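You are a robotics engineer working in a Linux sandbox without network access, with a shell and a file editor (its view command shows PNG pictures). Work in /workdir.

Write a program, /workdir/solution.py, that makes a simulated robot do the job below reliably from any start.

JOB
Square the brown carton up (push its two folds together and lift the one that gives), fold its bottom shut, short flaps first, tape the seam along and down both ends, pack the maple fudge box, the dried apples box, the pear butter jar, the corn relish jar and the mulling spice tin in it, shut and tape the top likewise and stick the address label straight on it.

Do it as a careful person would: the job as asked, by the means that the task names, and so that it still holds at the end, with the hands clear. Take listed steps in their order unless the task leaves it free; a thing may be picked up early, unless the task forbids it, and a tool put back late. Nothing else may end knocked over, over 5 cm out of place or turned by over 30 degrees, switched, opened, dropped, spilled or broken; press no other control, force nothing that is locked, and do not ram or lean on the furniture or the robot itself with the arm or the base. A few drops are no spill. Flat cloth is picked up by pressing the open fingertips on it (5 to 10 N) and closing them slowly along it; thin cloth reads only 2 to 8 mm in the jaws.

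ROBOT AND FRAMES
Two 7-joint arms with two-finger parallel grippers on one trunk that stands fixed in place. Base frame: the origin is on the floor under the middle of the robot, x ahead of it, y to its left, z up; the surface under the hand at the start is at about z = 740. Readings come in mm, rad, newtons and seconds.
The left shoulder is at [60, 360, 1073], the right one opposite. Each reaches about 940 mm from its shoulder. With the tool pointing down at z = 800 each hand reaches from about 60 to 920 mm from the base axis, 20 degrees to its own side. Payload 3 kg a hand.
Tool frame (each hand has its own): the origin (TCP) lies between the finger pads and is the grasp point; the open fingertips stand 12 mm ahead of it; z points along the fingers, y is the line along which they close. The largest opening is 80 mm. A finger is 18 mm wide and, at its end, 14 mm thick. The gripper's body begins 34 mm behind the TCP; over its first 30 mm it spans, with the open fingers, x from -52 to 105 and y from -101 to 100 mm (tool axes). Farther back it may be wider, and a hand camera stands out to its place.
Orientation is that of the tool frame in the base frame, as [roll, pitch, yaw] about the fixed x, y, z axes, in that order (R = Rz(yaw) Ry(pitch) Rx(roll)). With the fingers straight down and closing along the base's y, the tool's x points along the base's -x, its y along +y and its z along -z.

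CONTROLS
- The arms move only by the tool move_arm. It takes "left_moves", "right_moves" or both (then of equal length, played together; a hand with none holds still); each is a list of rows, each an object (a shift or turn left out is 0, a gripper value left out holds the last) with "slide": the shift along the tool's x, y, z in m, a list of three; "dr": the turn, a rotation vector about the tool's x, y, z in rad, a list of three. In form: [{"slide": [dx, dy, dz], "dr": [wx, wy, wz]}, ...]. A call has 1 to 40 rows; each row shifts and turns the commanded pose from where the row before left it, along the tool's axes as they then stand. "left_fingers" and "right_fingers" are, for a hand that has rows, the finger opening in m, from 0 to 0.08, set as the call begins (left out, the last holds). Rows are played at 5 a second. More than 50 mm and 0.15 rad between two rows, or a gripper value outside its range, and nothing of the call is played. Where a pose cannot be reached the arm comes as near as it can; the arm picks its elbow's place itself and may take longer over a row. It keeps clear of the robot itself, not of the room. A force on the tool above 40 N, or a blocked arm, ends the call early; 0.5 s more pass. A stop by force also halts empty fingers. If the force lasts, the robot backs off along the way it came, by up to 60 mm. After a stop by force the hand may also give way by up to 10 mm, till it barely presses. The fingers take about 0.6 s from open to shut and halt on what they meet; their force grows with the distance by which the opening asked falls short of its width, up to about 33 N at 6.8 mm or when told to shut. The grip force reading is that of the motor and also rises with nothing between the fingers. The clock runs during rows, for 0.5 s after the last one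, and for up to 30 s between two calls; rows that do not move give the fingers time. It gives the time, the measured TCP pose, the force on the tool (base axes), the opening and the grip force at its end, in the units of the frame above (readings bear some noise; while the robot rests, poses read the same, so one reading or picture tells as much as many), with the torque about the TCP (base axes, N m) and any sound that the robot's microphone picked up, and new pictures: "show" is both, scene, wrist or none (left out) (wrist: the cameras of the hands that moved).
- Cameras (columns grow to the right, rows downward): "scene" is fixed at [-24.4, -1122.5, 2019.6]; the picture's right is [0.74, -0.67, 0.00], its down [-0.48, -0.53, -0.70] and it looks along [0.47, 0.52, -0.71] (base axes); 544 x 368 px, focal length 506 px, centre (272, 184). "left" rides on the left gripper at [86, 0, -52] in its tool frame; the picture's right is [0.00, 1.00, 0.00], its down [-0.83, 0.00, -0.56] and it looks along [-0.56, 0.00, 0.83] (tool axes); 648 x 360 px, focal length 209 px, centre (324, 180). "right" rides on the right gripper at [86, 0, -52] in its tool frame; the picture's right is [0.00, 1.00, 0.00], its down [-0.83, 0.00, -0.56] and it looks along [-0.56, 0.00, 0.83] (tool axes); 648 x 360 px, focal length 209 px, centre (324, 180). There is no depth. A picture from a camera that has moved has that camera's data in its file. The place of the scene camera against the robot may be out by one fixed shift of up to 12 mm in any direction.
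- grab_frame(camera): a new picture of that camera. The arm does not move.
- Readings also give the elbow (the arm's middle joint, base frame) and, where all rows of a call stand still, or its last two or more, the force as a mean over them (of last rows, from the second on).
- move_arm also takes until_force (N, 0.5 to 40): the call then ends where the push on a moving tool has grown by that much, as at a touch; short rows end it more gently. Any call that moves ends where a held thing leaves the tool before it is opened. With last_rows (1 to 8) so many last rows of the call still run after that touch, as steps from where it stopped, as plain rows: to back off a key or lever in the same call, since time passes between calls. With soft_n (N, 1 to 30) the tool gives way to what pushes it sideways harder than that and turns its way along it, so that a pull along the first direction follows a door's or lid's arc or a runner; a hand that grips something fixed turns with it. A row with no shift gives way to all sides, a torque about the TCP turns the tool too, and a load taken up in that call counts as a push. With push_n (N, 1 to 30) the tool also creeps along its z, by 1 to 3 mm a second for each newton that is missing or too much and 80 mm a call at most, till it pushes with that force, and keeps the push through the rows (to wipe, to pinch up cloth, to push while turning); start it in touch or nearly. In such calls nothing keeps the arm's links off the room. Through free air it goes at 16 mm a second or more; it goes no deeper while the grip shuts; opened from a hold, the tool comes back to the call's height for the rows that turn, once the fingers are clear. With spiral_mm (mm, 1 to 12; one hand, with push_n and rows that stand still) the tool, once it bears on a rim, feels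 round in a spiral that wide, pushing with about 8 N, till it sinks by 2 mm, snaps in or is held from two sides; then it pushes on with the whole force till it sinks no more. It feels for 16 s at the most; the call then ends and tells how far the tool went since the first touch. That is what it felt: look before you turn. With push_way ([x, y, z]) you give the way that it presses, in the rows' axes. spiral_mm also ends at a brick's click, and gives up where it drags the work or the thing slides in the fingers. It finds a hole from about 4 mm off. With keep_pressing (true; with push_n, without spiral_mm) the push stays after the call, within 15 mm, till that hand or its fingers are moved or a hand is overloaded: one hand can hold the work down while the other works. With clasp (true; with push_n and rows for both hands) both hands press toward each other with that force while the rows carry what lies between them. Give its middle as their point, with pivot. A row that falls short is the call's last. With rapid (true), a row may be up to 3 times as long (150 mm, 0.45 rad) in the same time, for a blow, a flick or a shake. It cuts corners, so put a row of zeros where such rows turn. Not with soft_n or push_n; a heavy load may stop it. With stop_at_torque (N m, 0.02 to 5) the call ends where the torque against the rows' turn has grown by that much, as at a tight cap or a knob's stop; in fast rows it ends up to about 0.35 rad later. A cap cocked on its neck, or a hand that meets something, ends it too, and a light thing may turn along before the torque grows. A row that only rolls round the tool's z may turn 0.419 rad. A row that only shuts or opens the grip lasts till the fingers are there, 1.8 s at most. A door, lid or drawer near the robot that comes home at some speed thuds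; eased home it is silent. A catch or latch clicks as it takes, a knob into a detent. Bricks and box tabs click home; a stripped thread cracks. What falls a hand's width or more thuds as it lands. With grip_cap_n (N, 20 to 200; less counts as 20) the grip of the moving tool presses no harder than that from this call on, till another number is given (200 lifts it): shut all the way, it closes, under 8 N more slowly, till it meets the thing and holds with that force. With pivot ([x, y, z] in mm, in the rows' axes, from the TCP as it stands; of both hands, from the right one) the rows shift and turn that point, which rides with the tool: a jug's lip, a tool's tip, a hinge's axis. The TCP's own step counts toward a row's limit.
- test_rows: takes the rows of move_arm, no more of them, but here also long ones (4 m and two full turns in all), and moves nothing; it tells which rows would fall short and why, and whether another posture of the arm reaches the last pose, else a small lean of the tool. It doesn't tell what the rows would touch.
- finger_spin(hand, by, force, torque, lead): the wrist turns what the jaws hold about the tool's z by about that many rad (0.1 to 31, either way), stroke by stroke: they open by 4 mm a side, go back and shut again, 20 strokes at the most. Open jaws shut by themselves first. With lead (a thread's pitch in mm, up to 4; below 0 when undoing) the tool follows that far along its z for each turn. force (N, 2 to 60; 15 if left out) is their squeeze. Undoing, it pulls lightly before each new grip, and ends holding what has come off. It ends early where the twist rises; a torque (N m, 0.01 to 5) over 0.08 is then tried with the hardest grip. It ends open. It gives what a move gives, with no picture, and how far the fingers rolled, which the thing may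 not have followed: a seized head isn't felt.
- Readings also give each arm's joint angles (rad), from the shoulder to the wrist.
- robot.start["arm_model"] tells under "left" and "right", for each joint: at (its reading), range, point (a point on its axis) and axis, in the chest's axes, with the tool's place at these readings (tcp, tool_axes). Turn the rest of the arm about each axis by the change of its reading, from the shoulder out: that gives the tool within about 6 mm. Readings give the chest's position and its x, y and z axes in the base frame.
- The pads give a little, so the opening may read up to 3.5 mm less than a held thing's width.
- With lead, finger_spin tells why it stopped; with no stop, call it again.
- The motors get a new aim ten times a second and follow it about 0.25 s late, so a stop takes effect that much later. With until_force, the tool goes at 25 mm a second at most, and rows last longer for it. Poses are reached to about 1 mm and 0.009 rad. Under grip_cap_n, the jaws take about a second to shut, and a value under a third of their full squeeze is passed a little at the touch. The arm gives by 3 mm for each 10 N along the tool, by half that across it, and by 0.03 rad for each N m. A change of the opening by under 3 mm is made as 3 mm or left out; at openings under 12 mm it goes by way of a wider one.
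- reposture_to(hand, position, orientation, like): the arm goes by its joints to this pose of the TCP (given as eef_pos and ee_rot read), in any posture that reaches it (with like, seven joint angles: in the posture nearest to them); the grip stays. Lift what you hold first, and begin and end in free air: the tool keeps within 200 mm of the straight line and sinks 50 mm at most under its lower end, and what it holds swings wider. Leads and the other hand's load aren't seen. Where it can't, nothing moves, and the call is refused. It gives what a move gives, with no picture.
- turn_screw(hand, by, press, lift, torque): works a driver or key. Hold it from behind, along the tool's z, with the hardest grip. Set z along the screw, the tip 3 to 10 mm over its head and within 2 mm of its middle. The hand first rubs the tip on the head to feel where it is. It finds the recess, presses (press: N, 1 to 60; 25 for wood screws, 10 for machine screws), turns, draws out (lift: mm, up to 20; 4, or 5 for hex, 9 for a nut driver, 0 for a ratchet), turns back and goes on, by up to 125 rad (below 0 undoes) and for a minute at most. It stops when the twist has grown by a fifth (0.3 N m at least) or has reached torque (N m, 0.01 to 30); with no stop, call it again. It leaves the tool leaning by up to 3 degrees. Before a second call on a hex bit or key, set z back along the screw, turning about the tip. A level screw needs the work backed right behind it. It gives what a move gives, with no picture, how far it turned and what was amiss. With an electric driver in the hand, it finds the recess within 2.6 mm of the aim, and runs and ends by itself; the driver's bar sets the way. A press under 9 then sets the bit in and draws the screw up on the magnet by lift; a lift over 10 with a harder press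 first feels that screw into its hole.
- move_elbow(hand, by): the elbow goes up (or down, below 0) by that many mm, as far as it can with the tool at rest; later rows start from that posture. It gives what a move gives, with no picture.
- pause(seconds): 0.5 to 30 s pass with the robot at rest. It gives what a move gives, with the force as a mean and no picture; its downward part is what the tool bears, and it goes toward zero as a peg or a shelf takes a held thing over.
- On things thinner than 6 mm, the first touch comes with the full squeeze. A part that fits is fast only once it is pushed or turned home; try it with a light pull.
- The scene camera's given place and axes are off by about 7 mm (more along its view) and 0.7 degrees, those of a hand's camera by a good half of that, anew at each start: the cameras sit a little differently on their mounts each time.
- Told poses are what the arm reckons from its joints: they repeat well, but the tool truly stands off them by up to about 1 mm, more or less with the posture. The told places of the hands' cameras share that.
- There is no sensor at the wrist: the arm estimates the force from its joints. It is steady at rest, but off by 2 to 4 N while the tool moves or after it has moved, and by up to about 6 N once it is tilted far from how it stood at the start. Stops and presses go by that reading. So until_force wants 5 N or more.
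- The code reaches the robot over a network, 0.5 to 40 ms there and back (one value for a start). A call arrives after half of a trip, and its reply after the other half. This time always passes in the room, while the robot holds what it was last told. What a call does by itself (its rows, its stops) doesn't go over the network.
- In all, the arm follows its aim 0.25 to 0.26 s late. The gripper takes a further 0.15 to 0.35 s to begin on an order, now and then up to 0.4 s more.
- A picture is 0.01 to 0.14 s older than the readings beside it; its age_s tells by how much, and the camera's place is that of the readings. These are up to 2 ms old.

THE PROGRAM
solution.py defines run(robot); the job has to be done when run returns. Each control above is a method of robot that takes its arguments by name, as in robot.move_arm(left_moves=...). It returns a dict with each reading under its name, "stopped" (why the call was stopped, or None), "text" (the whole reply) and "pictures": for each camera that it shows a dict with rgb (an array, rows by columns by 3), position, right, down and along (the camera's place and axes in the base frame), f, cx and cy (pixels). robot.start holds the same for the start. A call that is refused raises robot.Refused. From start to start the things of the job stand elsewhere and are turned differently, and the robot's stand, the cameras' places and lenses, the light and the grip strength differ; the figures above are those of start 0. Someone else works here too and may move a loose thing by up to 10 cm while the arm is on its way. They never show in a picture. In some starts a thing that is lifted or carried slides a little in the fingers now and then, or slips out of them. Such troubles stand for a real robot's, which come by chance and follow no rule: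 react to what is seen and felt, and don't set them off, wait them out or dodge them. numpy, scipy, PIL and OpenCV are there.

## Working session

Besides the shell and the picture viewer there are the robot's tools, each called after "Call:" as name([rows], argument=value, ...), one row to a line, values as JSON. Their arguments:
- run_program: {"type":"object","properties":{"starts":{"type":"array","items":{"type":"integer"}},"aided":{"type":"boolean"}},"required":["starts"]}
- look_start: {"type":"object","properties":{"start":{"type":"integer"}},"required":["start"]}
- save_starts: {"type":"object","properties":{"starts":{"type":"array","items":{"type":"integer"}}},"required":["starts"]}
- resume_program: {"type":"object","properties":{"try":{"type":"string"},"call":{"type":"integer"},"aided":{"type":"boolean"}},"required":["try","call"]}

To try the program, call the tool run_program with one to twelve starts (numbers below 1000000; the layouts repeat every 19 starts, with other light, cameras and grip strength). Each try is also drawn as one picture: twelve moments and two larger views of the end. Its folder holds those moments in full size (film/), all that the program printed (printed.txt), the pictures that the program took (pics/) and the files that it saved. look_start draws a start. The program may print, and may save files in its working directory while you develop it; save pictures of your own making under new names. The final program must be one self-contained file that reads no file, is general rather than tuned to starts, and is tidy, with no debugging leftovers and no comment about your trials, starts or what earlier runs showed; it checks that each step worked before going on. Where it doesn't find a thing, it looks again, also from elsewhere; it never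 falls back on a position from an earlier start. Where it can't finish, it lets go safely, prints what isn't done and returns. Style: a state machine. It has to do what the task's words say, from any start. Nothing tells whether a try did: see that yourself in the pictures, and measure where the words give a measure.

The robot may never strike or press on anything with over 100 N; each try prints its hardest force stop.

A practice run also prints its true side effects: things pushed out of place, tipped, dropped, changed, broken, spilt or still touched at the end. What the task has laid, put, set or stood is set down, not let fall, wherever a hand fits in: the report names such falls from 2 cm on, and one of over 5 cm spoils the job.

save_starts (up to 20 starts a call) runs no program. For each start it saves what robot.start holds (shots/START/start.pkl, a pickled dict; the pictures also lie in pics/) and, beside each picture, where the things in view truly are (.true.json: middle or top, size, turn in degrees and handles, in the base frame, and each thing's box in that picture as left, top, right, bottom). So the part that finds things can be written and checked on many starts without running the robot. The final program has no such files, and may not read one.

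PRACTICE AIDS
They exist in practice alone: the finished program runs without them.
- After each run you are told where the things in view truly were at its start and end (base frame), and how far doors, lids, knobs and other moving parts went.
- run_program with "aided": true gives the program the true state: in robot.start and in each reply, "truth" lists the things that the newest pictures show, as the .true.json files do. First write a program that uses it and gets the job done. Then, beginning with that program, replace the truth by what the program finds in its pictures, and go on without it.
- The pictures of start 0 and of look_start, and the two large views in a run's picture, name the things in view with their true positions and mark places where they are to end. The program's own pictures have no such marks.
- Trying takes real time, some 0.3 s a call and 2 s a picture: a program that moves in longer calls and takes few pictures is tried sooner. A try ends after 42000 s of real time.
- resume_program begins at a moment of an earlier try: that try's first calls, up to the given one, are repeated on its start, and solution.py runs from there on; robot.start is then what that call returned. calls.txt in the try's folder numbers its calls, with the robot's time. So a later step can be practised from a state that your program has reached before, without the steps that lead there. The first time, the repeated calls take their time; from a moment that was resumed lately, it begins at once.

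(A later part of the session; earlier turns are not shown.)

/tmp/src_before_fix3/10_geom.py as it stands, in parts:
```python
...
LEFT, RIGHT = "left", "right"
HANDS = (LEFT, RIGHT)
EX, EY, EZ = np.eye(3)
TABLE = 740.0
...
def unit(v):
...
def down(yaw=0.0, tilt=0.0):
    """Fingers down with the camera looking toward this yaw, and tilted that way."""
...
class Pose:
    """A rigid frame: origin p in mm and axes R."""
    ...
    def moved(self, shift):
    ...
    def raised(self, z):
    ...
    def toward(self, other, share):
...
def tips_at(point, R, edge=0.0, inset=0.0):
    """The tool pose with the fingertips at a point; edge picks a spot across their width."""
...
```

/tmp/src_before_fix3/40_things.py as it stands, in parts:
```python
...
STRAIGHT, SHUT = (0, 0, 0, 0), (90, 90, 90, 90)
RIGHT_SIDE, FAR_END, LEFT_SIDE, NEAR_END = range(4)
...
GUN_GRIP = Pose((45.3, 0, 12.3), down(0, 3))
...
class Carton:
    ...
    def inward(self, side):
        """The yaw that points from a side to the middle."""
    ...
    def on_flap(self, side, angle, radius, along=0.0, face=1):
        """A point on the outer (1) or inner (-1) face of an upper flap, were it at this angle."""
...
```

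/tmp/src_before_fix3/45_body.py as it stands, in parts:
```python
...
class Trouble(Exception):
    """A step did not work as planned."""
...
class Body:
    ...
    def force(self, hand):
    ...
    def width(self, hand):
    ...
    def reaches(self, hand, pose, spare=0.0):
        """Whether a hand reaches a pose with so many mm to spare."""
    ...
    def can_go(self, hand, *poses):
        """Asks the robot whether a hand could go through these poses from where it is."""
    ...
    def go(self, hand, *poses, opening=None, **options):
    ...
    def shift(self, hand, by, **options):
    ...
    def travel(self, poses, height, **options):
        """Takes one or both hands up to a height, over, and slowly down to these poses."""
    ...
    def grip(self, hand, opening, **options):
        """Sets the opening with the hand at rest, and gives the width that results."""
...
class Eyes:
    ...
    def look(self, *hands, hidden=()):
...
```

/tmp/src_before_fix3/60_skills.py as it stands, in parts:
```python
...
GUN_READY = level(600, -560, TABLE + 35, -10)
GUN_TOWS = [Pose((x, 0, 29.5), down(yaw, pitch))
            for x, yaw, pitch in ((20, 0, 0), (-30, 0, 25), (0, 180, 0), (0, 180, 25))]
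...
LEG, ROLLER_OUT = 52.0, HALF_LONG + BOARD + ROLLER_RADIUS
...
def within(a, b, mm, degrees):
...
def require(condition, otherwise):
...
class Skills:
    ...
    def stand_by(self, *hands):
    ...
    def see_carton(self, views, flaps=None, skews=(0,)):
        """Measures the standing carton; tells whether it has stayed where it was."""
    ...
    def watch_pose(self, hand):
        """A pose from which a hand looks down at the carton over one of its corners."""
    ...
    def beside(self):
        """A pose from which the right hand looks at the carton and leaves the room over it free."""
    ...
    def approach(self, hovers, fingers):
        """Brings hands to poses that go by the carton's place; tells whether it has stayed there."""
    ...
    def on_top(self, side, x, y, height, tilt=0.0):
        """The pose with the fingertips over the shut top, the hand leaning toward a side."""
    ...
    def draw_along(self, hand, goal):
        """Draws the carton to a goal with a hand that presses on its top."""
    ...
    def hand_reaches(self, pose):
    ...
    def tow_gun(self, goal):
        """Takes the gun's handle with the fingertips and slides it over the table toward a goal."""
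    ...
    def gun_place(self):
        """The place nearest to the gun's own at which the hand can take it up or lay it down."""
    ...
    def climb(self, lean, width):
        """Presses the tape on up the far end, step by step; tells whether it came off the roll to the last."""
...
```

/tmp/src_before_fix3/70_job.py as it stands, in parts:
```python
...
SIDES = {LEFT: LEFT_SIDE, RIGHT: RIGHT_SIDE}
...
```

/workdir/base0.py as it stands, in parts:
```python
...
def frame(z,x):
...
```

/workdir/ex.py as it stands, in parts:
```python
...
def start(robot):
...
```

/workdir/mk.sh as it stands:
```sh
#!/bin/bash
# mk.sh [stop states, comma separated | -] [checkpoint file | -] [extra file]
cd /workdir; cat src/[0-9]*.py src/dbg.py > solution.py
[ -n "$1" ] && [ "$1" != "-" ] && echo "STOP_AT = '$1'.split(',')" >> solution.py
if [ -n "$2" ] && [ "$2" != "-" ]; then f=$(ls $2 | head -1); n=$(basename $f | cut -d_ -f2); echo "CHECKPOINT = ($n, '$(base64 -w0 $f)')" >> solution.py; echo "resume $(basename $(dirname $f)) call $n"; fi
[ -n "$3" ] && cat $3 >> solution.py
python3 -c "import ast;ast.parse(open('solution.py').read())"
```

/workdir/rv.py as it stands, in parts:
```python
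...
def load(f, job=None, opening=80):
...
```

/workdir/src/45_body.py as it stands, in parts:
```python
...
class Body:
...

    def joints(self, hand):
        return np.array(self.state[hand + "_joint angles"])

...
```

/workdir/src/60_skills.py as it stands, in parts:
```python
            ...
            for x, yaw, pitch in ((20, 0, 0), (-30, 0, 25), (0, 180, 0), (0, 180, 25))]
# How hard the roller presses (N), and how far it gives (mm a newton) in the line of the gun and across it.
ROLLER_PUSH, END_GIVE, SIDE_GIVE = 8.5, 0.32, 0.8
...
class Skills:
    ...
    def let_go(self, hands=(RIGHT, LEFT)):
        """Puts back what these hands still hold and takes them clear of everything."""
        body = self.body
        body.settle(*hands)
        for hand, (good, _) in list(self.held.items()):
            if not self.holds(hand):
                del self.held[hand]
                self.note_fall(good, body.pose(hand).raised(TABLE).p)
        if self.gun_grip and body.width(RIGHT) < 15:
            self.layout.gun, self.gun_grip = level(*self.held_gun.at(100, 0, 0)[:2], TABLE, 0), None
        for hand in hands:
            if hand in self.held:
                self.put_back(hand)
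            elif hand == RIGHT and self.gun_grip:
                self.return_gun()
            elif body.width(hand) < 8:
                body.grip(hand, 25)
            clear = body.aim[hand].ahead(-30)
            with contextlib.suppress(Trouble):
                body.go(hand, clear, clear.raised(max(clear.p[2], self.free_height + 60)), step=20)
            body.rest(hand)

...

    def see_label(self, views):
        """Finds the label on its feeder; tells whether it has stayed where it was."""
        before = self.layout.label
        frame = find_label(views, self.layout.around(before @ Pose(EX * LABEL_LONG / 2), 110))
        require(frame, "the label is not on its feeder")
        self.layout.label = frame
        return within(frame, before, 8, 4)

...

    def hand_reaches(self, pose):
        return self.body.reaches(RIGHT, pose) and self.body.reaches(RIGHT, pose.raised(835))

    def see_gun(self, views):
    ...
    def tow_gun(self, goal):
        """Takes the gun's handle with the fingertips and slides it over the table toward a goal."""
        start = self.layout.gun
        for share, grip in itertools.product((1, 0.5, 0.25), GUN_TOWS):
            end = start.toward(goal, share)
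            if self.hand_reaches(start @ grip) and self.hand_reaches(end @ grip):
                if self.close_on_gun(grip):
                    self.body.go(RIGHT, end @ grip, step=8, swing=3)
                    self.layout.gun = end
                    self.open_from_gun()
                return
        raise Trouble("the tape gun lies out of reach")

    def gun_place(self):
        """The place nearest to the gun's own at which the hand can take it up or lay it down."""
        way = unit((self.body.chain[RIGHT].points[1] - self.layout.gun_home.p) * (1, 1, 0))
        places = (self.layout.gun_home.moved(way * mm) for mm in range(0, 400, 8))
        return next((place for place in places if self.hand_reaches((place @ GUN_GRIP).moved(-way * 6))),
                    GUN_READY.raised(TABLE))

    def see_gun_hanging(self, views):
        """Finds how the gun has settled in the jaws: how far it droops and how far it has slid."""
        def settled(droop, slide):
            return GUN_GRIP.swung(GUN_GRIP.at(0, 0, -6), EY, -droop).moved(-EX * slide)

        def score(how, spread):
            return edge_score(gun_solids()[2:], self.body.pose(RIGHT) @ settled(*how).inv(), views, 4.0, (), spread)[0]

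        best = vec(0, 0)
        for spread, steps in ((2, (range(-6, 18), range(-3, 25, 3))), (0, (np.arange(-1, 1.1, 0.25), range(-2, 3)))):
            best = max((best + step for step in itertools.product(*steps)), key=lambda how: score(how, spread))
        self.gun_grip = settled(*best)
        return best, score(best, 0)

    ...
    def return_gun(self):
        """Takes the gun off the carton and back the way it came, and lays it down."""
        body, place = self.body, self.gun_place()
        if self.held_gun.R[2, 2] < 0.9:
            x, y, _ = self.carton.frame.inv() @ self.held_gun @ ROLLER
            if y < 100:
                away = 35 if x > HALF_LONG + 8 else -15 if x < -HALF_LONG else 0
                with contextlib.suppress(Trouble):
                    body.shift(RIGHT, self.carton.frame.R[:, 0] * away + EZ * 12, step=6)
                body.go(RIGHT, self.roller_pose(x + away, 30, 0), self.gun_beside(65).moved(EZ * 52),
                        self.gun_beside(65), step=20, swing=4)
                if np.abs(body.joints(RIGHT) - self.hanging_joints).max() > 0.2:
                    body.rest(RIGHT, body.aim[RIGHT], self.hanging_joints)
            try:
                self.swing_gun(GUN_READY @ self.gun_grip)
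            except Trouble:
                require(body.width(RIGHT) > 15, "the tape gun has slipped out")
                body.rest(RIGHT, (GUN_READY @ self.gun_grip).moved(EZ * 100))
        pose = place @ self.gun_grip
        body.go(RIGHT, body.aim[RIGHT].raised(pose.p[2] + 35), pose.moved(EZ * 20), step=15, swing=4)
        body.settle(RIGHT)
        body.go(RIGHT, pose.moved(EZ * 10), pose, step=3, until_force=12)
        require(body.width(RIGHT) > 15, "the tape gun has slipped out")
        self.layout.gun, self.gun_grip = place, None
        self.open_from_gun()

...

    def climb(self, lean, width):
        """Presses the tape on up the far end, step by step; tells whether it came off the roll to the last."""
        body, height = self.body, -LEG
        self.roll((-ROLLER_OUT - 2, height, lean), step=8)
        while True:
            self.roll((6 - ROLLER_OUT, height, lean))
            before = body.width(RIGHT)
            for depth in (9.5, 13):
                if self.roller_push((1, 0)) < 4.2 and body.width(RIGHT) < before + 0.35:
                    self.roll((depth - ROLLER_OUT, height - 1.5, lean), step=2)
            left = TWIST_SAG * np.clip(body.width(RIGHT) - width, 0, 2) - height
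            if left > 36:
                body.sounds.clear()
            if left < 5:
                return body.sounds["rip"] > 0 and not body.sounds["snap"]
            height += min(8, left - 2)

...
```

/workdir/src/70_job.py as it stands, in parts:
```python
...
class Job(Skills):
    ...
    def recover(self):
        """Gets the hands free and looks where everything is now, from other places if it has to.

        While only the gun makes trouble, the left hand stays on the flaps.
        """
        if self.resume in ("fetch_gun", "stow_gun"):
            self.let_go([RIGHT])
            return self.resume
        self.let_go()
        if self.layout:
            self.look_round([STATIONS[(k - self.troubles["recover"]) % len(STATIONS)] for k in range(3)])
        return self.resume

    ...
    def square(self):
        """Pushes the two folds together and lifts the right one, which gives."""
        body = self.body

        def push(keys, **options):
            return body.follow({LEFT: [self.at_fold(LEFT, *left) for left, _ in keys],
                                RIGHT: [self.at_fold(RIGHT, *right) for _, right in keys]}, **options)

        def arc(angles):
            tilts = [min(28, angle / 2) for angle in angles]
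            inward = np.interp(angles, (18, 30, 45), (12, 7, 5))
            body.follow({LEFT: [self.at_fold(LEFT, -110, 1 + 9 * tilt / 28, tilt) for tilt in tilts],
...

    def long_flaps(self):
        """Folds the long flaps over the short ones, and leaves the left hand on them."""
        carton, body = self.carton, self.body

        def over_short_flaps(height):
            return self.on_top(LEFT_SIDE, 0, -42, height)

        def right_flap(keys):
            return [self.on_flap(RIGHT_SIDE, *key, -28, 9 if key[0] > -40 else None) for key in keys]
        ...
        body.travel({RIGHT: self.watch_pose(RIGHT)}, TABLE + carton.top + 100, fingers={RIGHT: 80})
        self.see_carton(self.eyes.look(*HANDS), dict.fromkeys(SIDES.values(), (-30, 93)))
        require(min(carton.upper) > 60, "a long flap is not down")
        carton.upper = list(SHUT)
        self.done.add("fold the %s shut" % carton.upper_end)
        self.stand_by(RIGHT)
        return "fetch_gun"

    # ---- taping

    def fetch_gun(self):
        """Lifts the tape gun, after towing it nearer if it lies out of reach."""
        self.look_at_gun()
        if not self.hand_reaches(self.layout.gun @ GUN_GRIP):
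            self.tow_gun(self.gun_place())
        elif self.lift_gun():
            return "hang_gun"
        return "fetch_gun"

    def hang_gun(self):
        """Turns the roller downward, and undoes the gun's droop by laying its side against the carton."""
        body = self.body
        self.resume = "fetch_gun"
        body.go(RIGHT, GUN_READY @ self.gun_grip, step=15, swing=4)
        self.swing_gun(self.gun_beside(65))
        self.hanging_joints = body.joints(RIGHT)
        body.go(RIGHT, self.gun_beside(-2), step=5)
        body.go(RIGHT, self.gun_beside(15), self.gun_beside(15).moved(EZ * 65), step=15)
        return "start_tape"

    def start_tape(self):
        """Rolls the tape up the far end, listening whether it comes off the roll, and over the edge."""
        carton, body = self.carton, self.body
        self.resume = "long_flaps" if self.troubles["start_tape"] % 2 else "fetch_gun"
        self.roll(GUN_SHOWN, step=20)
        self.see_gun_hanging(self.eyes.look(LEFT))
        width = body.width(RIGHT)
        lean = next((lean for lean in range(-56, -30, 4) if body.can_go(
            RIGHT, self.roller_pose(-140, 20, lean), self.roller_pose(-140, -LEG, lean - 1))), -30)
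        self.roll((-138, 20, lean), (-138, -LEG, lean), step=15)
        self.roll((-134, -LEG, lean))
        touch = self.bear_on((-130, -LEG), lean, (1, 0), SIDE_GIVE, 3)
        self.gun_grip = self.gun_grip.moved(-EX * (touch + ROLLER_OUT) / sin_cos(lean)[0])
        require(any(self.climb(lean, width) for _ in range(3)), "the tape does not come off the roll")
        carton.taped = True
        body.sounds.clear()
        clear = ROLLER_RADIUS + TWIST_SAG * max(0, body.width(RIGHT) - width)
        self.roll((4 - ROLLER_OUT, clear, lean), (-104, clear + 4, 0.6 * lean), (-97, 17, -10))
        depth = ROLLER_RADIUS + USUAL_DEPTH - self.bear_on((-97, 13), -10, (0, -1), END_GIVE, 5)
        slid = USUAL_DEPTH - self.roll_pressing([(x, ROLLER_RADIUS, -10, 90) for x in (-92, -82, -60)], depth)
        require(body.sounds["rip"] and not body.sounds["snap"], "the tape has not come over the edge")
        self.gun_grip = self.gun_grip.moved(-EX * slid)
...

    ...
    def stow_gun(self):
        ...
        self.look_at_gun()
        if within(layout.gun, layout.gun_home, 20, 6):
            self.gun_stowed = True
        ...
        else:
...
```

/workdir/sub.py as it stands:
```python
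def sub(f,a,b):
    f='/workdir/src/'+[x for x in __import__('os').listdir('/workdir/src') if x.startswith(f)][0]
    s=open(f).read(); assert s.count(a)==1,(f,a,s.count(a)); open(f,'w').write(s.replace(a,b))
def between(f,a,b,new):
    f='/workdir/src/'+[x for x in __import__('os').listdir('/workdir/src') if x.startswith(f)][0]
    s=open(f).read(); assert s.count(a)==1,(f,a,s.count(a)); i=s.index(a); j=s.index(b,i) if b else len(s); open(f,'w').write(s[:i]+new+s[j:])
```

```bash
cd /workdir && cat > /tmp/e.py <<'E'
from sub import *
sub('45','''    def joints(self, hand):''','''    def squeezes(self, hand):
        return self.state[hand + "_grasp_force"] > 8

    def joints(self, hand):''')
sub('60','''            elif body.width(hand) < 8:
                body.grip(hand, 25)
''','''            elif body.squeezes(hand):
                body.grip(hand, min(80, body.width(hand) + 24))
''')
sub('60','''    def hand_reaches(self, pose):
        return self.body.reaches(RIGHT, pose) and self.body.reaches(RIGHT, pose.raised(835))
''','''    def hand_reaches(self, pose, spare=18.0):
        """Whether the right hand reaches a pose at the gun, and the one over it, with so many mm to spare."""
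        return all(self.body.reaches(RIGHT, place, spare) for place in (pose, pose.raised(835)))
''')
sub('60','''        for share, grip in itertools.product((1, 0.5, 0.25), GUN_TOWS):
            end = start.toward(goal, share)
            if self.hand_reaches(start @ grip) and self.hand_reaches(end @ grip):''','''        for share, spare, grip in itertools.product((1, 0.5, 0.25), (18, 0), GUN_TOWS):
            end = start.toward(goal, share)
            if self.hand_reaches(start @ grip, spare) and self.hand_reaches(end @ grip, spare):''')
between('60','    def gun_place(self):','    def see_gun_hanging','''    def gun_places(self):
        """The places at which the hand easily takes the gun up or lays it down, from the nearest to its own."""
        way = unit((self.body.chain[RIGHT].points[1] - self.layout.gun_home.p) * (1, 1, 0))
        places = (self.layout.gun_home.moved(way * mm) for mm in range(0, 400, 6))
        yield from (place for place in places if self.hand_reaches(place @ GUN_GRIP, 25))
        yield GUN_READY.raised(TABLE)

''')
sub('60','''        body, place = self.body, self.gun_place()
''','''        body = self.body
''')
sub('60','''        pose = place @ self.gun_grip
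        body.go(RIGHT, body.aim[RIGHT].raised(pose.p[2] + 35), pose.moved(EZ * 20), step=15, swing=4)
''','''        for place in self.gun_places():
            pose = place @ self.gun_grip
            way = body.aim[RIGHT].raised(pose.p[2] + 35), pose.moved(EZ * 20)
            if body.can_go(RIGHT, *way, pose):
                break
        body.go(RIGHT, *way, step=15, swing=4)
''')
sub('60','''    def see_label(self, views):''','''    def press_flaps(self):
        """Has the left hand bear on the shut flaps hard enough to hold the carton."""
        for _ in range(7):
            if self.body.force(LEFT)[2] > HOLDING_PUSH:
                return
            self.body.shift(LEFT, EZ * -2.5, step=3)
        raise Trouble("the left hand is not on the flaps")

    def see_label(self, views):''')
sub('60','''# How hard the roller presses''','''# The least force with which the left hand holds the carton while it is taped (N).
HOLDING_PUSH = 11.0
# How hard the roller presses''')
sub('70','''        if self.resume in ("fetch_gun", "stow_gun"):''','''        if self.resume in ("check_flaps", "fetch_gun", "stow_gun"):''')
between('70','    def long_flaps(self):','    # ---- taping','''    def hook(self, angle, radius):
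        """The pose that has one left finger on the left flap and the other over the right one."""
        finger = self.carton.frame.R[:, 1] * (40 + np.clip(angle / 3, 0, 4))
        return tips_at(self.carton.on_flap(LEFT_SIDE, angle, radius, 62) + finger,
                       down(self.carton.inward(NEAR_END), 28), edge=9)

    def long_flaps(self):
        """Folds the long flaps over the short ones, and leaves the left hand on them."""
        carton, body, hook = self.carton, self.body, self.hook

        def over_short_flaps(height):
            return self.on_top(LEFT_SIDE, 0, -42, height)

        def right_flap(keys):
            return [self.on_flap(RIGHT_SIDE, *key, -28, 9 if key[0] > -40 else None) for key in keys]

        def left_flap(keys):
            return [self.on_flap(LEFT_SIDE, *key, 20) for key in keys]

        if min(carton.upper[side] for side in SIDES.values()) > 35:
            return "shut_again"
        if not self.approach({LEFT: over_short_flaps(110), RIGHT: right_flap([(-50, 170, 40)])[0]},
                             {LEFT: 80, RIGHT: 70}):
            return "long_flaps"
        if carton.upper[RIGHT_SIDE] < -15:
            keys = [(-95, 120, 55), (-98, 58, 60), (-75, 56, 62), (-50, 58, 68), (-25, 54, 74), (0, 62, 78)]
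        else:
            keys = [(-30, 100, 65), (-22, 72, 78), (0, 68, 78)]
        keys += [(15, 62, 78), (30, 57, 78), (45, 53, 78), (62, 49, 82), (78, 45, 86), (94, 42, 89)]
        body.go(RIGHT, *right_flap(keys[:2]), step=30)
        if carton.upper[LEFT_SIDE] < 20:
            body.go(LEFT, over_short_flaps(110), over_short_flaps(55), step=30)
            body.go(LEFT, over_short_flaps(-7), step=8)
        body.go(RIGHT, *right_flap(keys[2:]), step=6)
        body.go(LEFT, over_short_flaps(120), step=20)
        if carton.upper[LEFT_SIDE] < -15:
            body.go(LEFT, *left_flap([(-40, 170, 20), (-95, 120, 50), (-98, 58, 55)]), step=30)
            body.go(LEFT, *left_flap([(angle, 56, 55) for angle in (-75, -50, -25, 0, 25)] + [(50, 52, 55)]), step=8)
            body.go(LEFT, *left_flap([(0, 80, 50), (-10, 130, 30)]), step=30)
        body.go(LEFT, hook(-8, 125), hook(-20, 66), step=30)
        body.go(LEFT, *(hook(*key) for key in ((0, 64), (20, 60), (45, 52), (70, 44), (92, 40))), step=6)
        across = carton.frame.R[:, 1]
        body.go(RIGHT, *(body.aim[RIGHT].moved(EZ * 8 + across * out) for out in (3, 73)), step=30)
        body.shift(LEFT, EZ * -7, step=4)
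        if not within(carton.frame, self.layout.tape_site, 20, 5):
            body.shift(RIGHT, across * 130)
        return "check_flaps"

    def shut_again(self):
        """Presses both long flaps down from above, once they have been folded."""
        shut = self.hook(92, 40)
        self.resume = "long_flaps"
        if not self.approach({LEFT: shut.moved(EZ * 90), RIGHT: self.beside()}, dict.fromkeys(HANDS, 80)):
            return "shut_again"
        self.body.go(LEFT, shut.moved(EZ * 45), step=20)
        self.body.go(LEFT, shut.moved(EZ * -7), step=5)
        return "check_flaps"

    def check_flaps(self):
        """With the left hand on the flaps, draws the carton to where it is taped and measures it."""
        carton, body = self.carton, self.body
        self.resume, carton.upper = "long_flaps", list(SHUT)
        self.press_flaps()
        if not within(carton.frame, self.layout.tape_site, 20, 5):
            self.draw_along(LEFT, self.layout.tape_site)
        body.travel({RIGHT: self.watch_pose(RIGHT)}, TABLE + carton.top + 100, fingers={RIGHT: 80})
        self.see_carton(self.eyes.look(*HANDS), dict.fromkeys(SIDES.values(), (-30, 93)))
        require(min(carton.upper) > 75, "a long flap is not down")
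        carton.upper = list(SHUT)
        self.done.add("fold the %s shut" % carton.upper_end)
        self.stand_by(RIGHT)
        return "fetch_gun"

''')
sub('70','self.tow_gun(self.gun_place())','self.tow_gun(next(self.gun_places()))')
sub('70','''        self.resume = "fetch_gun"
        body.go(RIGHT, GUN_READY''','''        self.resume = "check_flaps"
        self.press_flaps()
        body.go(RIGHT, GUN_READY''')
sub('70','''% 2 else "fetch_gun"''','''% 2 else "check_flaps"''')
sub('70','''        require(any(self.climb(lean, width) for _ in range(3)), "the tape does not come off the roll")
''','''        require(any(self.climb(lean, width, aside) for aside in (0, 0, -5, 10)), "the tape does not come off the roll")
''')
sub('60','''    def climb(self, lean, width):
        """Presses the tape on up the far end, step by step; tells whether it came off the roll to the last."""
        body, height = self.body, -LEG
''','''    def climb(self, lean, width, aside):
        """Presses the tape on up the far end, step by step; tells whether it came off the roll to the last.

        The seam is taken to lie so many mm aside of where it was thought to be.
        """
        body, height = self.body, -LEG
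        self.carton.frame = self.carton.frame @ Pose(EY * aside)
''')
sub('70','''        if within(layout.gun, layout.gun_home, 20, 6):''','''        if all(within(layout.gun @ part, layout.gun_home @ part, 34, 12) for part in (Pose(), Pose(EX * 130))):''')
E
python3 /tmp/e.py && grep -n "gun_place\b" src/*.py; cat > /tmp/t3.py <<'E'
from rv import *
import pickle
for k in range(19):
    fs=glob.glob('/workdir/shots/%d/pics/*.true.json'%k)
    T={}
    for f in fs:
        j=json.load(open(f))
        for t in (j if isinstance(j,list) else j.get('things',[])): T[t['name']]=t
    g=T.get('red tape gun')
    print(k, g and (np.round(g['handles'][0]), round(g['yaw'])), end='; ')
E
python3 /tmp/t3.py
```

```text
0 None; 1 None; 2 None; 3 None; 4 None; 5 None; 6 None; 7 None; 8 None; 9 None; 10 None; 11 None; 12 None; 13 None; 14 None; 15 None; 16 None; 17 None; 18 None; 
```

```bash
cd /workdir && ./mk.sh - - && python3 -m pyflakes solution.py 2>/dev/null | head
```

```text
(no output)
```

Call:
run_program(starts=[43,60,64,68,69,71], aided=true)

```text
start 43: the program ran to its end; ended at 1137 s after 499 calls; force stops 0; side effects: maple fudge box was let fall 4 cm into its place; corn relish jar was let fall 3 cm into its place; mulling spice tin was let fall 3 cm into its place; picture: runs/104_start43/film.png
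truly, at the start (base frame, mm): brown carton middle [785.0, -216.0, 742.0], turned -87.0 degrees; maple fudge box middle [577.0, 129.0, 758.0], turned 86.0 degrees; brown carton inside top [736.0, -219.0, 818.0], turned -87.0 degrees; dried apples box middle [767.0, 192.0, 762.0], turned 100.0 degrees; pear butter jar middle [686.0, -45.0, 763.0], turned -136.0 degrees; corn relish jar middle [750.0, 60.0, 763.0], turned -175.0 degrees; mulling spice tin middle [676.0, 140.0, 760.0], turned 108.0 degrees; address label middle [880.0, 4.0, 815.0], turned -110.0 degrees; brown carton left bottom flap middle [694.0, -191.0, 748.0], turned to 0.0 degrees (shut 90.0, open 0.0); brown carton front bottom flap middle [692.0, -221.0, 742.0], turned to 0.0 degrees (shut 90.0, open 0.0); brown carton back bottom flap middle [700.0, -371.0, 751.0], turned to 0.0 degrees (shut 90.0, open 0.0); brown carton right bottom flap middle [706.0, -401.0, 744.0], turned to -0.0 degrees (shut 90.0, open 0.0); brown carton left wall middle [784.0, -186.0, 748.0], turned to 2.0 degrees (shut 90.0, open 0.0)
truly, at the end (base frame, mm): brown carton middle [615.0, -244.0, 797.0], turned 147.0 degrees; address label middle [670.0, -157.0, 855.0], turned -124.0 degrees; brown carton front top flap middle [636.0, -212.0, 853.0], turned to 90.1 degrees (shut 90.0, open 0.0); brown carton left top flap middle [712.0, -216.0, 849.0], turned to 89.8 degrees (shut 90.0, open 0.0); brown carton right top flap middle [598.0, -139.0, 849.0], turned to 89.8 degrees (shut 90.0, open 0.0); brown carton left wall middle [744.0, -236.0, 797.0], turned to 87.5 degrees (shut 90.0, open 0.0); brown carton back top flap middle [673.0, -144.0, 853.0], turned to 90.1 degrees (shut 90.0, open 0.0); red tape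 gun middle [831.0, -573.0, 769.0], turned 31.0 degrees; brown carton right wall middle [565.0, -119.0, 797.0], turned to 87.5 degrees (shut 90.0, open 0.0)
truly, parts that move: brown carton left bottom flap turns from 90 (shut) to 0 (open) degrees: 0 at the start, 0 to 112.4 on the way, 89.7 at the end; brown carton front bottom flap turns from 90 (shut) to 0 (open) degrees: 0 at the start, -3.6 to 90 on the way, 90 at the end; brown carton back bottom flap turns from 90 (shut) to 0 (open) degrees: 0 at the start, -0.5 to 90.3 on the way, 90 at the end; brown carton right bottom flap turns from 90 (shut) to 0 (open) degrees: -0 at the start, -0 to 116.1 on the way, 89.7 at the end; brown carton left wall turns from 90 (shut) to 0 (open) degrees: 2 at the start, 2 to 135 on the way, 87.5 at the end; brown carton back wall turns from 90 (shut) to 0 (open) degrees: 178 at the start, 45 to 178 on the way, 92.5 at the end; brown carton right wall turns from 90 (shut) to 0 (open) degrees: 2 at the start, 2 to 135 on the way, 87.5 at the end; brown carton back top flap turns from 90 (shut) to 0 (open) degrees: 0 at the start, -148.4 to 90.3 on the way, 90.1 at the end
The parcel is done.
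ended #499 t=1137

start 60: the program ran to its end; ended at 1596 s after 656 calls; force stops 0; side effects: maple fudge box was let fall 4 cm into its place; pear butter jar was let fall 3 cm into its place; corn relish jar was let fall 3 cm into its place; mulling spice tin was let fall 2 cm into its place; picture: runs/104_start60/film.png
truly, at the start (base frame, mm): brown carton middle [725.0, -246.0, 742.0], turned -86.0 degrees; maple fudge box middle [872.0, -95.0, 758.0], turned 2.0 degrees; brown carton inside top [675.0, -249.0, 818.0], turned -86.0 degrees; dried apples box middle [691.0, 217.0, 762.0], turned -174.0 degrees; pear butter jar middle [672.0, -63.0, 763.0], turned 20.0 degrees; corn relish jar middle [656.0, 50.0, 763.0], turned 84.0 degrees; mulling spice tin middle [740.0, 107.0, 760.0], turned 152.0 degrees; address label middle [829.0, 25.0, 815.0], turned -91.0 degrees; brown carton front bottom flap middle [631.0, -252.0, 742.0], turned to 0.0 degrees (shut 90.0, open 0.0); brown carton left bottom flap middle [633.0, -222.0, 748.0], turned to 0.0 degrees (shut 90.0, open 0.0); brown carton back bottom flap middle [641.0, -402.0, 751.0], turned to 0.0 degrees (shut 90.0, open 0.0); label feeder middle [855.0, 25.0, 777.0], turned -91.0 degrees; brown carton left wall middle [723.0, -216.0, 748.0], turned to 2.0 degrees (shut 90.0, open 0.0); brown carton back wall middle [735.0, -396.0, 751.0], turned to 178.0 degrees (shut 90.0, open 0.0); brown carton left top flap middle [813.0, -210.0, 748.0], turned to 0.0 degrees (shut 90.0, open 0.0); brown carton front top flap middle [818.0, -240.0, 742.0], turned to 0.0 degrees (shut 90.0, open 0.0)
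truly, at the end (base frame, mm): brown carton middle [614.0, -238.0, 797.0], turned 147.0 degrees; address label middle [673.0, -151.0, 855.0], turned -124.0 degrees; brown carton front top flap middle [634.0, -206.0, 853.0], turned to 90.1 degrees (shut 90.0, open 0.0); brown carton left top flap middle [710.0, -211.0, 849.0], turned to 89.8 degrees (shut 90.0, open 0.0); brown carton right top flap middle [596.0, -133.0, 849.0], turned to 89.8 degrees (shut 90.0, open 0.0); brown carton left wall middle [742.0, -230.0, 797.0], turned to 87.5 degrees (shut 90.0, open 0.0); brown carton back top flap middle [671.0, -138.0, 853.0], turned to 90.1 degrees (shut 90.0, open 0.0); red tape gun middle [809.0, -614.0, 769.0], turned -11.0 degrees
truly, parts that move: brown carton front bottom flap turns from 90 (shut) to 0 (open) degrees: 0 at the start, -4.2 to 90 on the way, 90 at the end; brown carton left bottom flap turns from 90 (shut) to 0 (open) degrees: 0 at the start, 0 to 112.8 on the way, 89.7 at the end; brown carton back bottom flap turns from 90 (shut) to 0 (open) degrees: 0 at the start, -0.4 to 90.3 on the way, 90 at the end; brown carton left wall turns from 90 (shut) to 0 (open) degrees: 2 at the start, 2 to 134.4 on the way, 87.5 at the end; brown carton back wall turns from 90 (shut) to 0 (open) degrees: 178 at the start, 45.6 to 178 on the way, 92.5 at the end; brown carton left top flap turns from 90 (shut) to 0 (open) degrees: 0 at the start, 0 to 112.1 on the way, 89.8 at the end; brown carton front top flap turns from 90 (shut) to 0 (open) degrees: 0 at the start, -150.7 to 90.3 on the way, 90.1 at the end; brown carton back top flap turns from 90 (shut) to 0 (open) degrees: 0 at the start, -152.3 to 90.3 on the way, 90.1 at the end
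clear: a move was cut short: stopped in row 4 (left hand): the held thing left the tool; the commanded pose is now the measured one
recover: the maple fudge box has slipped out
recover: the pear butter jar is not in sight
pack: a move was cut short: stopped in row 4 (left hand): the held thing left the tool; the commanded pose is now the measured one
recover: the dried apples box has slipped out
pack: a move was cut short: stopped in row 7 (left hand): the held thing left the tool; the commanded pose is now the measured one
pack: the pear butter jar is not where it was
pack: the pear butter jar is not where it was
The parcel is done.
ended #656 t=1596

start 64: the program ran to its end; ended at 515 s after 179 calls; force stops 0; side effects: none; picture: runs/104_start64/film.png
truly, at the start (base frame, mm): brown carton middle [758.0, -255.0, 742.0], turned -84.0 degrees; maple fudge box middle [615.0, -12.0, 758.0], turned 16.0 degrees; brown carton inside top [708.0, -260.0, 818.0], turned -84.0 degrees; dried apples box middle [661.0, 214.0, 762.0], turned 147.0 degrees; pear butter jar middle [694.0, 93.0, 763.0], turned 100.0 degrees; corn relish jar middle [594.0, -111.0, 763.0], turned 107.0 degrees; mulling spice tin middle [829.0, -97.0, 760.0], turned -82.0 degrees; address label middle [835.0, 30.0, 815.0], turned -90.0 degrees; brown carton left bottom flap middle [665.0, -235.0, 748.0], turned to 0.0 degrees (shut 90.0, open 0.0); brown carton front bottom flap middle [664.0, -265.0, 742.0], turned to 0.0 degrees (shut 90.0, open 0.0); brown carton back bottom flap middle [680.0, -414.0, 751.0], turned to 0.0 degrees (shut 90.0, open 0.0); brown carton right bottom flap middle [687.0, -444.0, 744.0], turned to -0.0 degrees (shut 90.0, open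 0.0); label feeder middle [861.0, 30.0, 777.0], turned -90.0 degrees; brown carton left wall middle [755.0, -225.0, 748.0], turned to 2.0 degrees (shut 90.0, open 0.0); brown carton back wall middle [773.0, -404.0, 751.0], turned to 178.0 degrees (shut 90.0, open 0.0); brown carton right wall middle [777.0, -434.0, 744.0], turned to 2.0 degrees (shut 90.0, open 0.0)
truly, at the end (base frame, mm): brown carton middle [673.0, -94.0, 742.0], turned -119.0 degrees; maple fudge box middle [583.0, 285.0, 758.0], turned -107.0 degrees; brown carton inside top [630.0, -69.0, 819.0], turned -119.0 degrees; dried apples box middle [661.0, 214.0, 762.0], turned 147.0 degrees; pear butter jar middle [715.0, 267.0, 763.0], turned 33.0 degrees; corn relish jar middle [716.0, 329.0, 763.0], turned 41.0 degrees; mulling spice tin middle [802.0, 253.0, 760.0], turned 153.0 degrees; address label middle [835.0, 30.0, 815.0], turned -90.0 degrees; brown carton right top flap middle [667.0, -289.0, 772.0], turned to 0.0 degrees (shut 90.0, open 0.0); brown carton back top flap middle [688.0, -259.0, 807.0], turned to 0.0 degrees (shut 90.0, open 0.0); brown carton right wall middle [588.0, -246.0, 773.0], turned to 24.0 degrees (shut 90.0, open 0.0); brown carton back wall middle [606.0, -213.0, 807.0], turned to 156.0 degrees (shut 90.0, open 0.0); red tape gun middle [754.0, -626.0, 769.0], turned 10.0 degrees; brown carton right bottom flap middle [510.0, -202.0, 772.0], turned to 0.0 degrees (shut 90.0, open 0.0); brown carton back bottom flap middle [524.0, -167.0, 807.0], turned to -0.0 degrees (shut 90.0, open 0.0)
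truly, parts that move: brown carton left bottom flap turns from 90 (shut) to 0 (open) degrees: 0 at the start, -0.9 to 0 on the way, -0.9 at the end; brown carton front bottom flap turns from 90 (shut) to 0 (open) degrees: 0 at the start, 0 to 0 on the way, -0 at the end; brown carton back bottom flap turns from 90 (shut) to 0 (open) degrees: 0 at the start, 0 to 0 on the way, -0 at the end; brown carton right bottom flap turns from 90 (shut) to 0 (open) degrees: -0 at the start, -0 to -0 on the way, 0 at the end; brown carton left wall turns from 90 (shut) to 0 (open) degrees: 2 at the start, 2 to 76.1 on the way, 24 at the end; brown carton back wall turns from 90 (shut) to 0 (open) degrees: 178 at the start, 103.9 to 178 on the way, 156 at the end; brown carton right wall turns from 90 (shut) to 0 (open) degrees: 2 at the start, 2 to 76.1 on the way, 24 at the end; brown carton right top flap turns from 90 (shut) to 0 (open) degrees: -0 at the start, -0 to -0 on the way, 0 at the end
stand: a move was cut short: out of reach
recover: the lying carton is not where it was
recover: the lying carton is not where it was
recover: the lying carton is not where it was
recover: the lying carton is not where it was
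recover: the lying carton is not where it was
recover: the lying carton is not where it was
Not done: square the carton up; fold the bottom shut; tape the bottom; pack the goods; fold the top shut; tape the top; stick the label on
ended #179 t=515

start 68: the program ran to its end; ended at 1269 s after 553 calls; force stops 0; side effects: maple fudge box was let fall 4 cm into its place; pear butter jar was let fall 3 cm into its place; corn relish jar was let fall 3 cm into its place; mulling spice tin was let fall 4 cm into its place; picture: runs/104_start68/film.png
truly, at the start (base frame, mm): brown carton middle [791.0, -364.0, 742.0], turned -105.0 degrees; maple fudge box middle [693.0, -76.0, 758.0], turned -121.0 degrees; brown carton inside top [743.0, -351.0, 818.0], turned -105.0 degrees; dried apples box middle [749.0, 75.0, 762.0], turned 94.0 degrees; pear butter jar middle [602.0, -281.0, 763.0], turned -56.0 degrees; corn relish jar middle [581.0, -89.0, 763.0], turned -2.0 degrees; mulling spice tin middle [651.0, 78.0, 760.0], turned -52.0 degrees; address label middle [845.0, -66.0, 815.0], turned -88.0 degrees; brown carton back bottom flap middle [662.0, -485.0, 751.0], turned to 0.0 degrees (shut 90.0, open 0.0); brown carton front bottom flap middle [700.0, -340.0, 742.0], turned to 0.0 degrees (shut 90.0, open 0.0); brown carton left bottom flap middle [711.0, -312.0, 748.0], turned to 0.0 degrees (shut 90.0, open 0.0); brown carton right bottom flap middle [658.0, -515.0, 744.0], turned to -0.0 degrees (shut 90.0, open 0.0); label feeder middle [871.0, -65.0, 777.0], turned -88.0 degrees; brown carton back wall middle [752.0, -509.0, 751.0], turned to 178.0 degrees (shut 90.0, open 0.0); brown carton left wall middle [798.0, -335.0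, 748.0], turned to 2.0 degrees (shut 90.0, open 0.0); brown carton right wall middle [744.0, -538.0, 744.0], turned to 2.0 degrees (shut 90.0, open 0.0)
truly, at the end (base frame, mm): brown carton middle [658.0, -317.0, 797.0], turned 173.0 degrees; address label middle [671.0, -211.0, 855.0], turned -97.0 degrees; brown carton front top flap middle [663.0, -279.0, 853.0], turned to 90.0 degrees (shut 90.0, open 0.0); brown carton right top flap middle [596.0, -230.0, 849.0], turned to 89.8 degrees (shut 90.0, open 0.0); brown carton right wall middle [558.0, -227.0, 797.0], turned to 87.6 degrees (shut 90.0, open 0.0); brown carton left top flap middle [732.0, -249.0, 849.0], turned to 89.8 degrees (shut 90.0, open 0.0); brown carton back top flap middle [666.0, -201.0, 853.0], turned to 90.1 degrees (shut 90.0, open 0.0); brown carton left wall middle [770.0, -252.0, 797.0], turned to 87.6 degrees (shut 90.0, open 0.0); brown carton back wall middle [670.0, -163.0, 797.0], turned to 92.4 degrees (shut 90.0, open 0.0)
truly, parts that move: brown carton back bottom flap turns from 90 (shut) to 0 (open) degrees: 0 at the start, -0.6 to 90.3 on the way, 90 at the end; brown carton front bottom flap turns from 90 (shut) to 0 (open) degrees: 0 at the start, -3.5 to 90.2 on the way, 90 at the end; brown carton left bottom flap turns from 90 (shut) to 0 (open) degrees: 0 at the start, 0 to 112.8 on the way, 89.7 at the end; brown carton right bottom flap turns from 90 (shut) to 0 (open) degrees: -0 at the start, -0 to 114.9 on the way, 89.7 at the end; brown carton back wall turns from 90 (shut) to 0 (open) degrees: 178 at the start, 45 to 178 on the way, 92.4 at the end; brown carton left wall turns from 90 (shut) to 0 (open) degrees: 2 at the start, 2 to 135 on the way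, 87.6 at the end; brown carton right wall turns from 90 (shut) to 0 (open) degrees: 2 at the start, 2 to 135 on the way, 87.6 at the end; brown carton left top flap turns from 90 (shut) to 0 (open) degrees: 0 at the start, 0 to 114.3 on the way, 89.8 at the end
The parcel is done.
ended #553 t=1269

start 69: the program ran to its end; ended at 1178 s after 513 calls; force stops 0; side effects: maple fudge box was let fall 3 cm into its place; dried apples box was let fall 2 cm into its place; pear butter jar was let fall 3 cm into its place; mulling spice tin was let fall 3 cm into its place; picture: runs/104_start69/film.png
truly, at the start (base frame, mm): brown carton middle [712.0, -207.0, 742.0], turned -82.0 degrees; maple fudge box middle [730.0, 4.0, 758.0], turned -95.0 degrees; brown carton inside top [663.0, -214.0, 818.0], turned -82.0 degrees; dried apples box middle [736.0, 147.0, 762.0], turned -103.0 degrees; pear butter jar middle [646.0, 13.0, 763.0], turned -96.0 degrees; corn relish jar middle [887.0, -32.0, 763.0], turned 77.0 degrees; mulling spice tin middle [593.0, 145.0, 760.0], turned -41.0 degrees; address label middle [860.0, 97.0, 815.0], turned -60.0 degrees; label feeder middle [883.0, 110.0, 777.0], turned -60.0 degrees; brown carton front bottom flap middle [619.0, -220.0, 742.0], turned to 0.0 degrees (shut 90.0, open 0.0); brown carton left bottom flap middle [619.0, -190.0, 748.0], turned to 0.0 degrees (shut 90.0, open 0.0); brown carton back bottom flap middle [641.0, -368.0, 751.0], turned to 0.0 degrees (shut 90.0, open 0.0); brown carton left wall middle [708.0, -177.0, 748.0], turned to 2.0 degrees (shut 90.0, open 0.0); brown carton back wall middle [733.0, -355.0, 751.0], turned to 178.0 degrees (shut 90.0, open 0.0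)
truly, at the end (base frame, mm): brown carton middle [611.0, -236.0, 797.0], turned 145.0 degrees; address label middle [675.0, -153.0, 855.0], turned -124.0 degrees; brown carton front top flap middle [633.0, -205.0, 853.0], turned to 90.1 degrees (shut 90.0, open 0.0); brown carton left top flap middle [708.0, -211.0, 849.0], turned to 89.8 degrees (shut 90.0, open 0.0); brown carton right top flap middle [596.0, -131.0, 849.0], turned to 89.9 degrees (shut 90.0, open 0.0); brown carton left wall middle [740.0, -231.0, 797.0], turned to 87.6 degrees (shut 90.0, open 0.0); red tape gun middle [805.0, -556.0, 769.0], turned 24.0 degrees; brown carton back top flap middle [671.0, -137.0, 853.0], turned to 90.2 degrees (shut 90.0, open 0.0)
truly, parts that move: brown carton front bottom flap turns from 90 (shut) to 0 (open) degrees: 0 at the start, -3.6 to 90.1 on the way, 90 at the end; brown carton left bottom flap turns from 90 (shut) to 0 (open) degrees: 0 at the start, 0 to 115.8 on the way, 89.7 at the end; brown carton back bottom flap turns from 90 (shut) to 0 (open) degrees: 0 at the start, -0.4 to 90.3 on the way, 90 at the end; brown carton left wall turns from 90 (shut) to 0 (open) degrees: 2 at the start, 2 to 135 on the way, 87.6 at the end; brown carton back wall turns from 90 (shut) to 0 (open) degrees: 178 at the start, 45 to 178 on the way, 92.4 at the end; brown carton back top flap turns from 90 (shut) to 0 (open) degrees: 0 at the start, -151.2 to 90.3 on the way, 90.2 at the end; brown carton left top flap turns from 90 (shut) to 0 (open) degrees: 0 at the start, 0 to 112.6 on the way, 89.8 at the end; brown carton right bottom flap turns from 90 (shut) to 0 (open) degrees: -0 at the start, -0 to 115.4 on the way, 89.7 at the end
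The parcel is done.
ended #513 t=1178

start 71: the program ran to its end; ended at 1085 s after 417 calls; force stops 6, the hardest at 54 N; side effects: none; picture: runs/104_start71/film.png
truly, at the start (base frame, mm): brown carton middle [706.0, -227.0, 742.0], turned -79.0 degrees; maple fudge box middle [736.0, -46.0, 758.0], turned -180.0 degrees; brown carton inside top [657.0, -236.0, 818.0], turned -79.0 degrees; dried apples box middle [758.0, 136.0, 762.0], turned -95.0 degrees; pear butter jar middle [633.0, -54.0, 763.0], turned -66.0 degrees; corn relish jar middle [665.0, 90.0, 763.0], turned -112.0 degrees; mulling spice tin middle [759.0, 239.0, 760.0], turned 146.0 degrees; address label middle [842.0, -8.0, 815.0], turned -89.0 degrees; brown carton back bottom flap middle [643.0, -392.0, 751.0], turned to 0.0 degrees (shut 90.0, open 0.0); brown carton front bottom flap middle [614.0, -245.0, 742.0], turned to 0.0 degrees (shut 90.0, open 0.0); brown carton left bottom flap middle [612.0, -214.0, 748.0], turned to 0.0 degrees (shut 90.0, open 0.0); brown carton right bottom flap middle [652.0, -421.0, 744.0], turned to -0.0 degrees (shut 90.0, open 0.0); brown carton back wall middle [735.0, -374.0, 751.0], turned to 178.0 degrees (shut 90.0, open 0.0); brown carton left wall middle [700.0, -197.0, 748.0], turned to 2.0 degrees (shut 90.0, open 0.0); brown carton right wall middle [741.0, -404.0, 744.0], turned to 2.0 degrees (shut 90.0, open 0.0); label feeder middle [868.0, -8.0, 777.0], turned -89.0 degrees
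truly, at the end (base frame, mm): brown carton middle [653.0, -157.0, 798.0], turned 168.0 degrees; maple fudge box middle [659.0, 177.0, 758.0], turned 73.0 degrees; brown carton inside top [670.0, -82.0, 748.0], turned 168.0 degrees; dried apples box middle [683.0, 264.0, 762.0], turned -107.0 degrees; pear butter jar middle [741.0, 182.0, 763.0], turned -133.0 degrees; corn relish jar middle [778.0, 303.0, 763.0], turned -179.0 degrees; mulling spice tin middle [759.0, 239.0, 760.0], turned 146.0 degrees; address label middle [842.0, -8.0, 815.0], turned -89.0 degrees; brown carton front top flap middle [645.0, -194.0, 858.0], turned to -82.9 degrees (shut 90.0, open 0.0); brown carton back top flap middle [688.0, 30.0, 864.0], turned to -73.0 degrees (shut 90.0, open 0.0); brown carton right top flap middle [562.0, -58.0, 887.0], turned to 0.1 degrees (shut 90.0, open 0.0)
truly, parts that move: brown carton back bottom flap turns from 90 (shut) to 0 (open) degrees: 0 at the start, -0.4 to 90.3 on the way, 90 at the end; brown carton front bottom flap turns from 90 (shut) to 0 (open) degrees: 0 at the start, -4.3 to 90.1 on the way, 89.9 at the end; brown carton left bottom flap turns from 90 (shut) to 0 (open) degrees: 0 at the start, 0 to 113.6 on the way, 89.7 at the end; brown carton right bottom flap turns from 90 (shut) to 0 (open) degrees: -0 at the start, -0 to 114 on the way, 89.7 at the end; brown carton back wall turns from 90 (shut) to 0 (open) degrees: 178 at the start, 45 to 178 on the way, 92.5 at the end; brown carton left wall turns from 90 (shut) to 0 (open) degrees: 2 at the start, 2 to 135 on the way, 87.5 at the end; brown carton right wall turns from 90 (shut) to 0 (open) degrees: 2 at the start, 2 to 135 on the way, 87.5 at the end; brown carton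 back top flap turns from 90 (shut) to 0 (open) degrees: 0 at the start, -122.7 to 2.5 on the way, -73 at the end
clear: the maple fudge box is not where it was put
clear: the pear butter jar is not where it was put
fold out: a move was cut short: stopped in row 31 (left hand): the force on the tool passed its limit at 47 N (the readings are from after the stop); the commanded pose is now the measured one
fold out: a move was cut short: stopped in row 31 (left hand): the force on the tool passed its limit at 47 N (the readings are from after the stop); the commanded pose is now the measured one
fold out: a move was cut short: stopped in row 31 (left hand): the force on the tool passed its limit at 54 N (the readings are from after the stop); the commanded pose is now the measured one
fold out: a move was cut short: stopped in row 31 (left hand): the force on the tool passed its limit at 49 N (the readings are from after the stop); the commanded pose is now the measured one
fold out: a move was cut short: stopped in row 31 (left hand): the force on the tool passed its limit at 50 N (the readings are from after the stop); the commanded pose is now the measured one
fold out: a move was cut short: stopped in row 31 (left hand): the force on the tool passed its limit at 49 N (the readings are from after the stop); the commanded pose is now the measured one
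Not done: pack the goods; fold the top shut; tape the top; stick the label on
ended #417 t=1085
```

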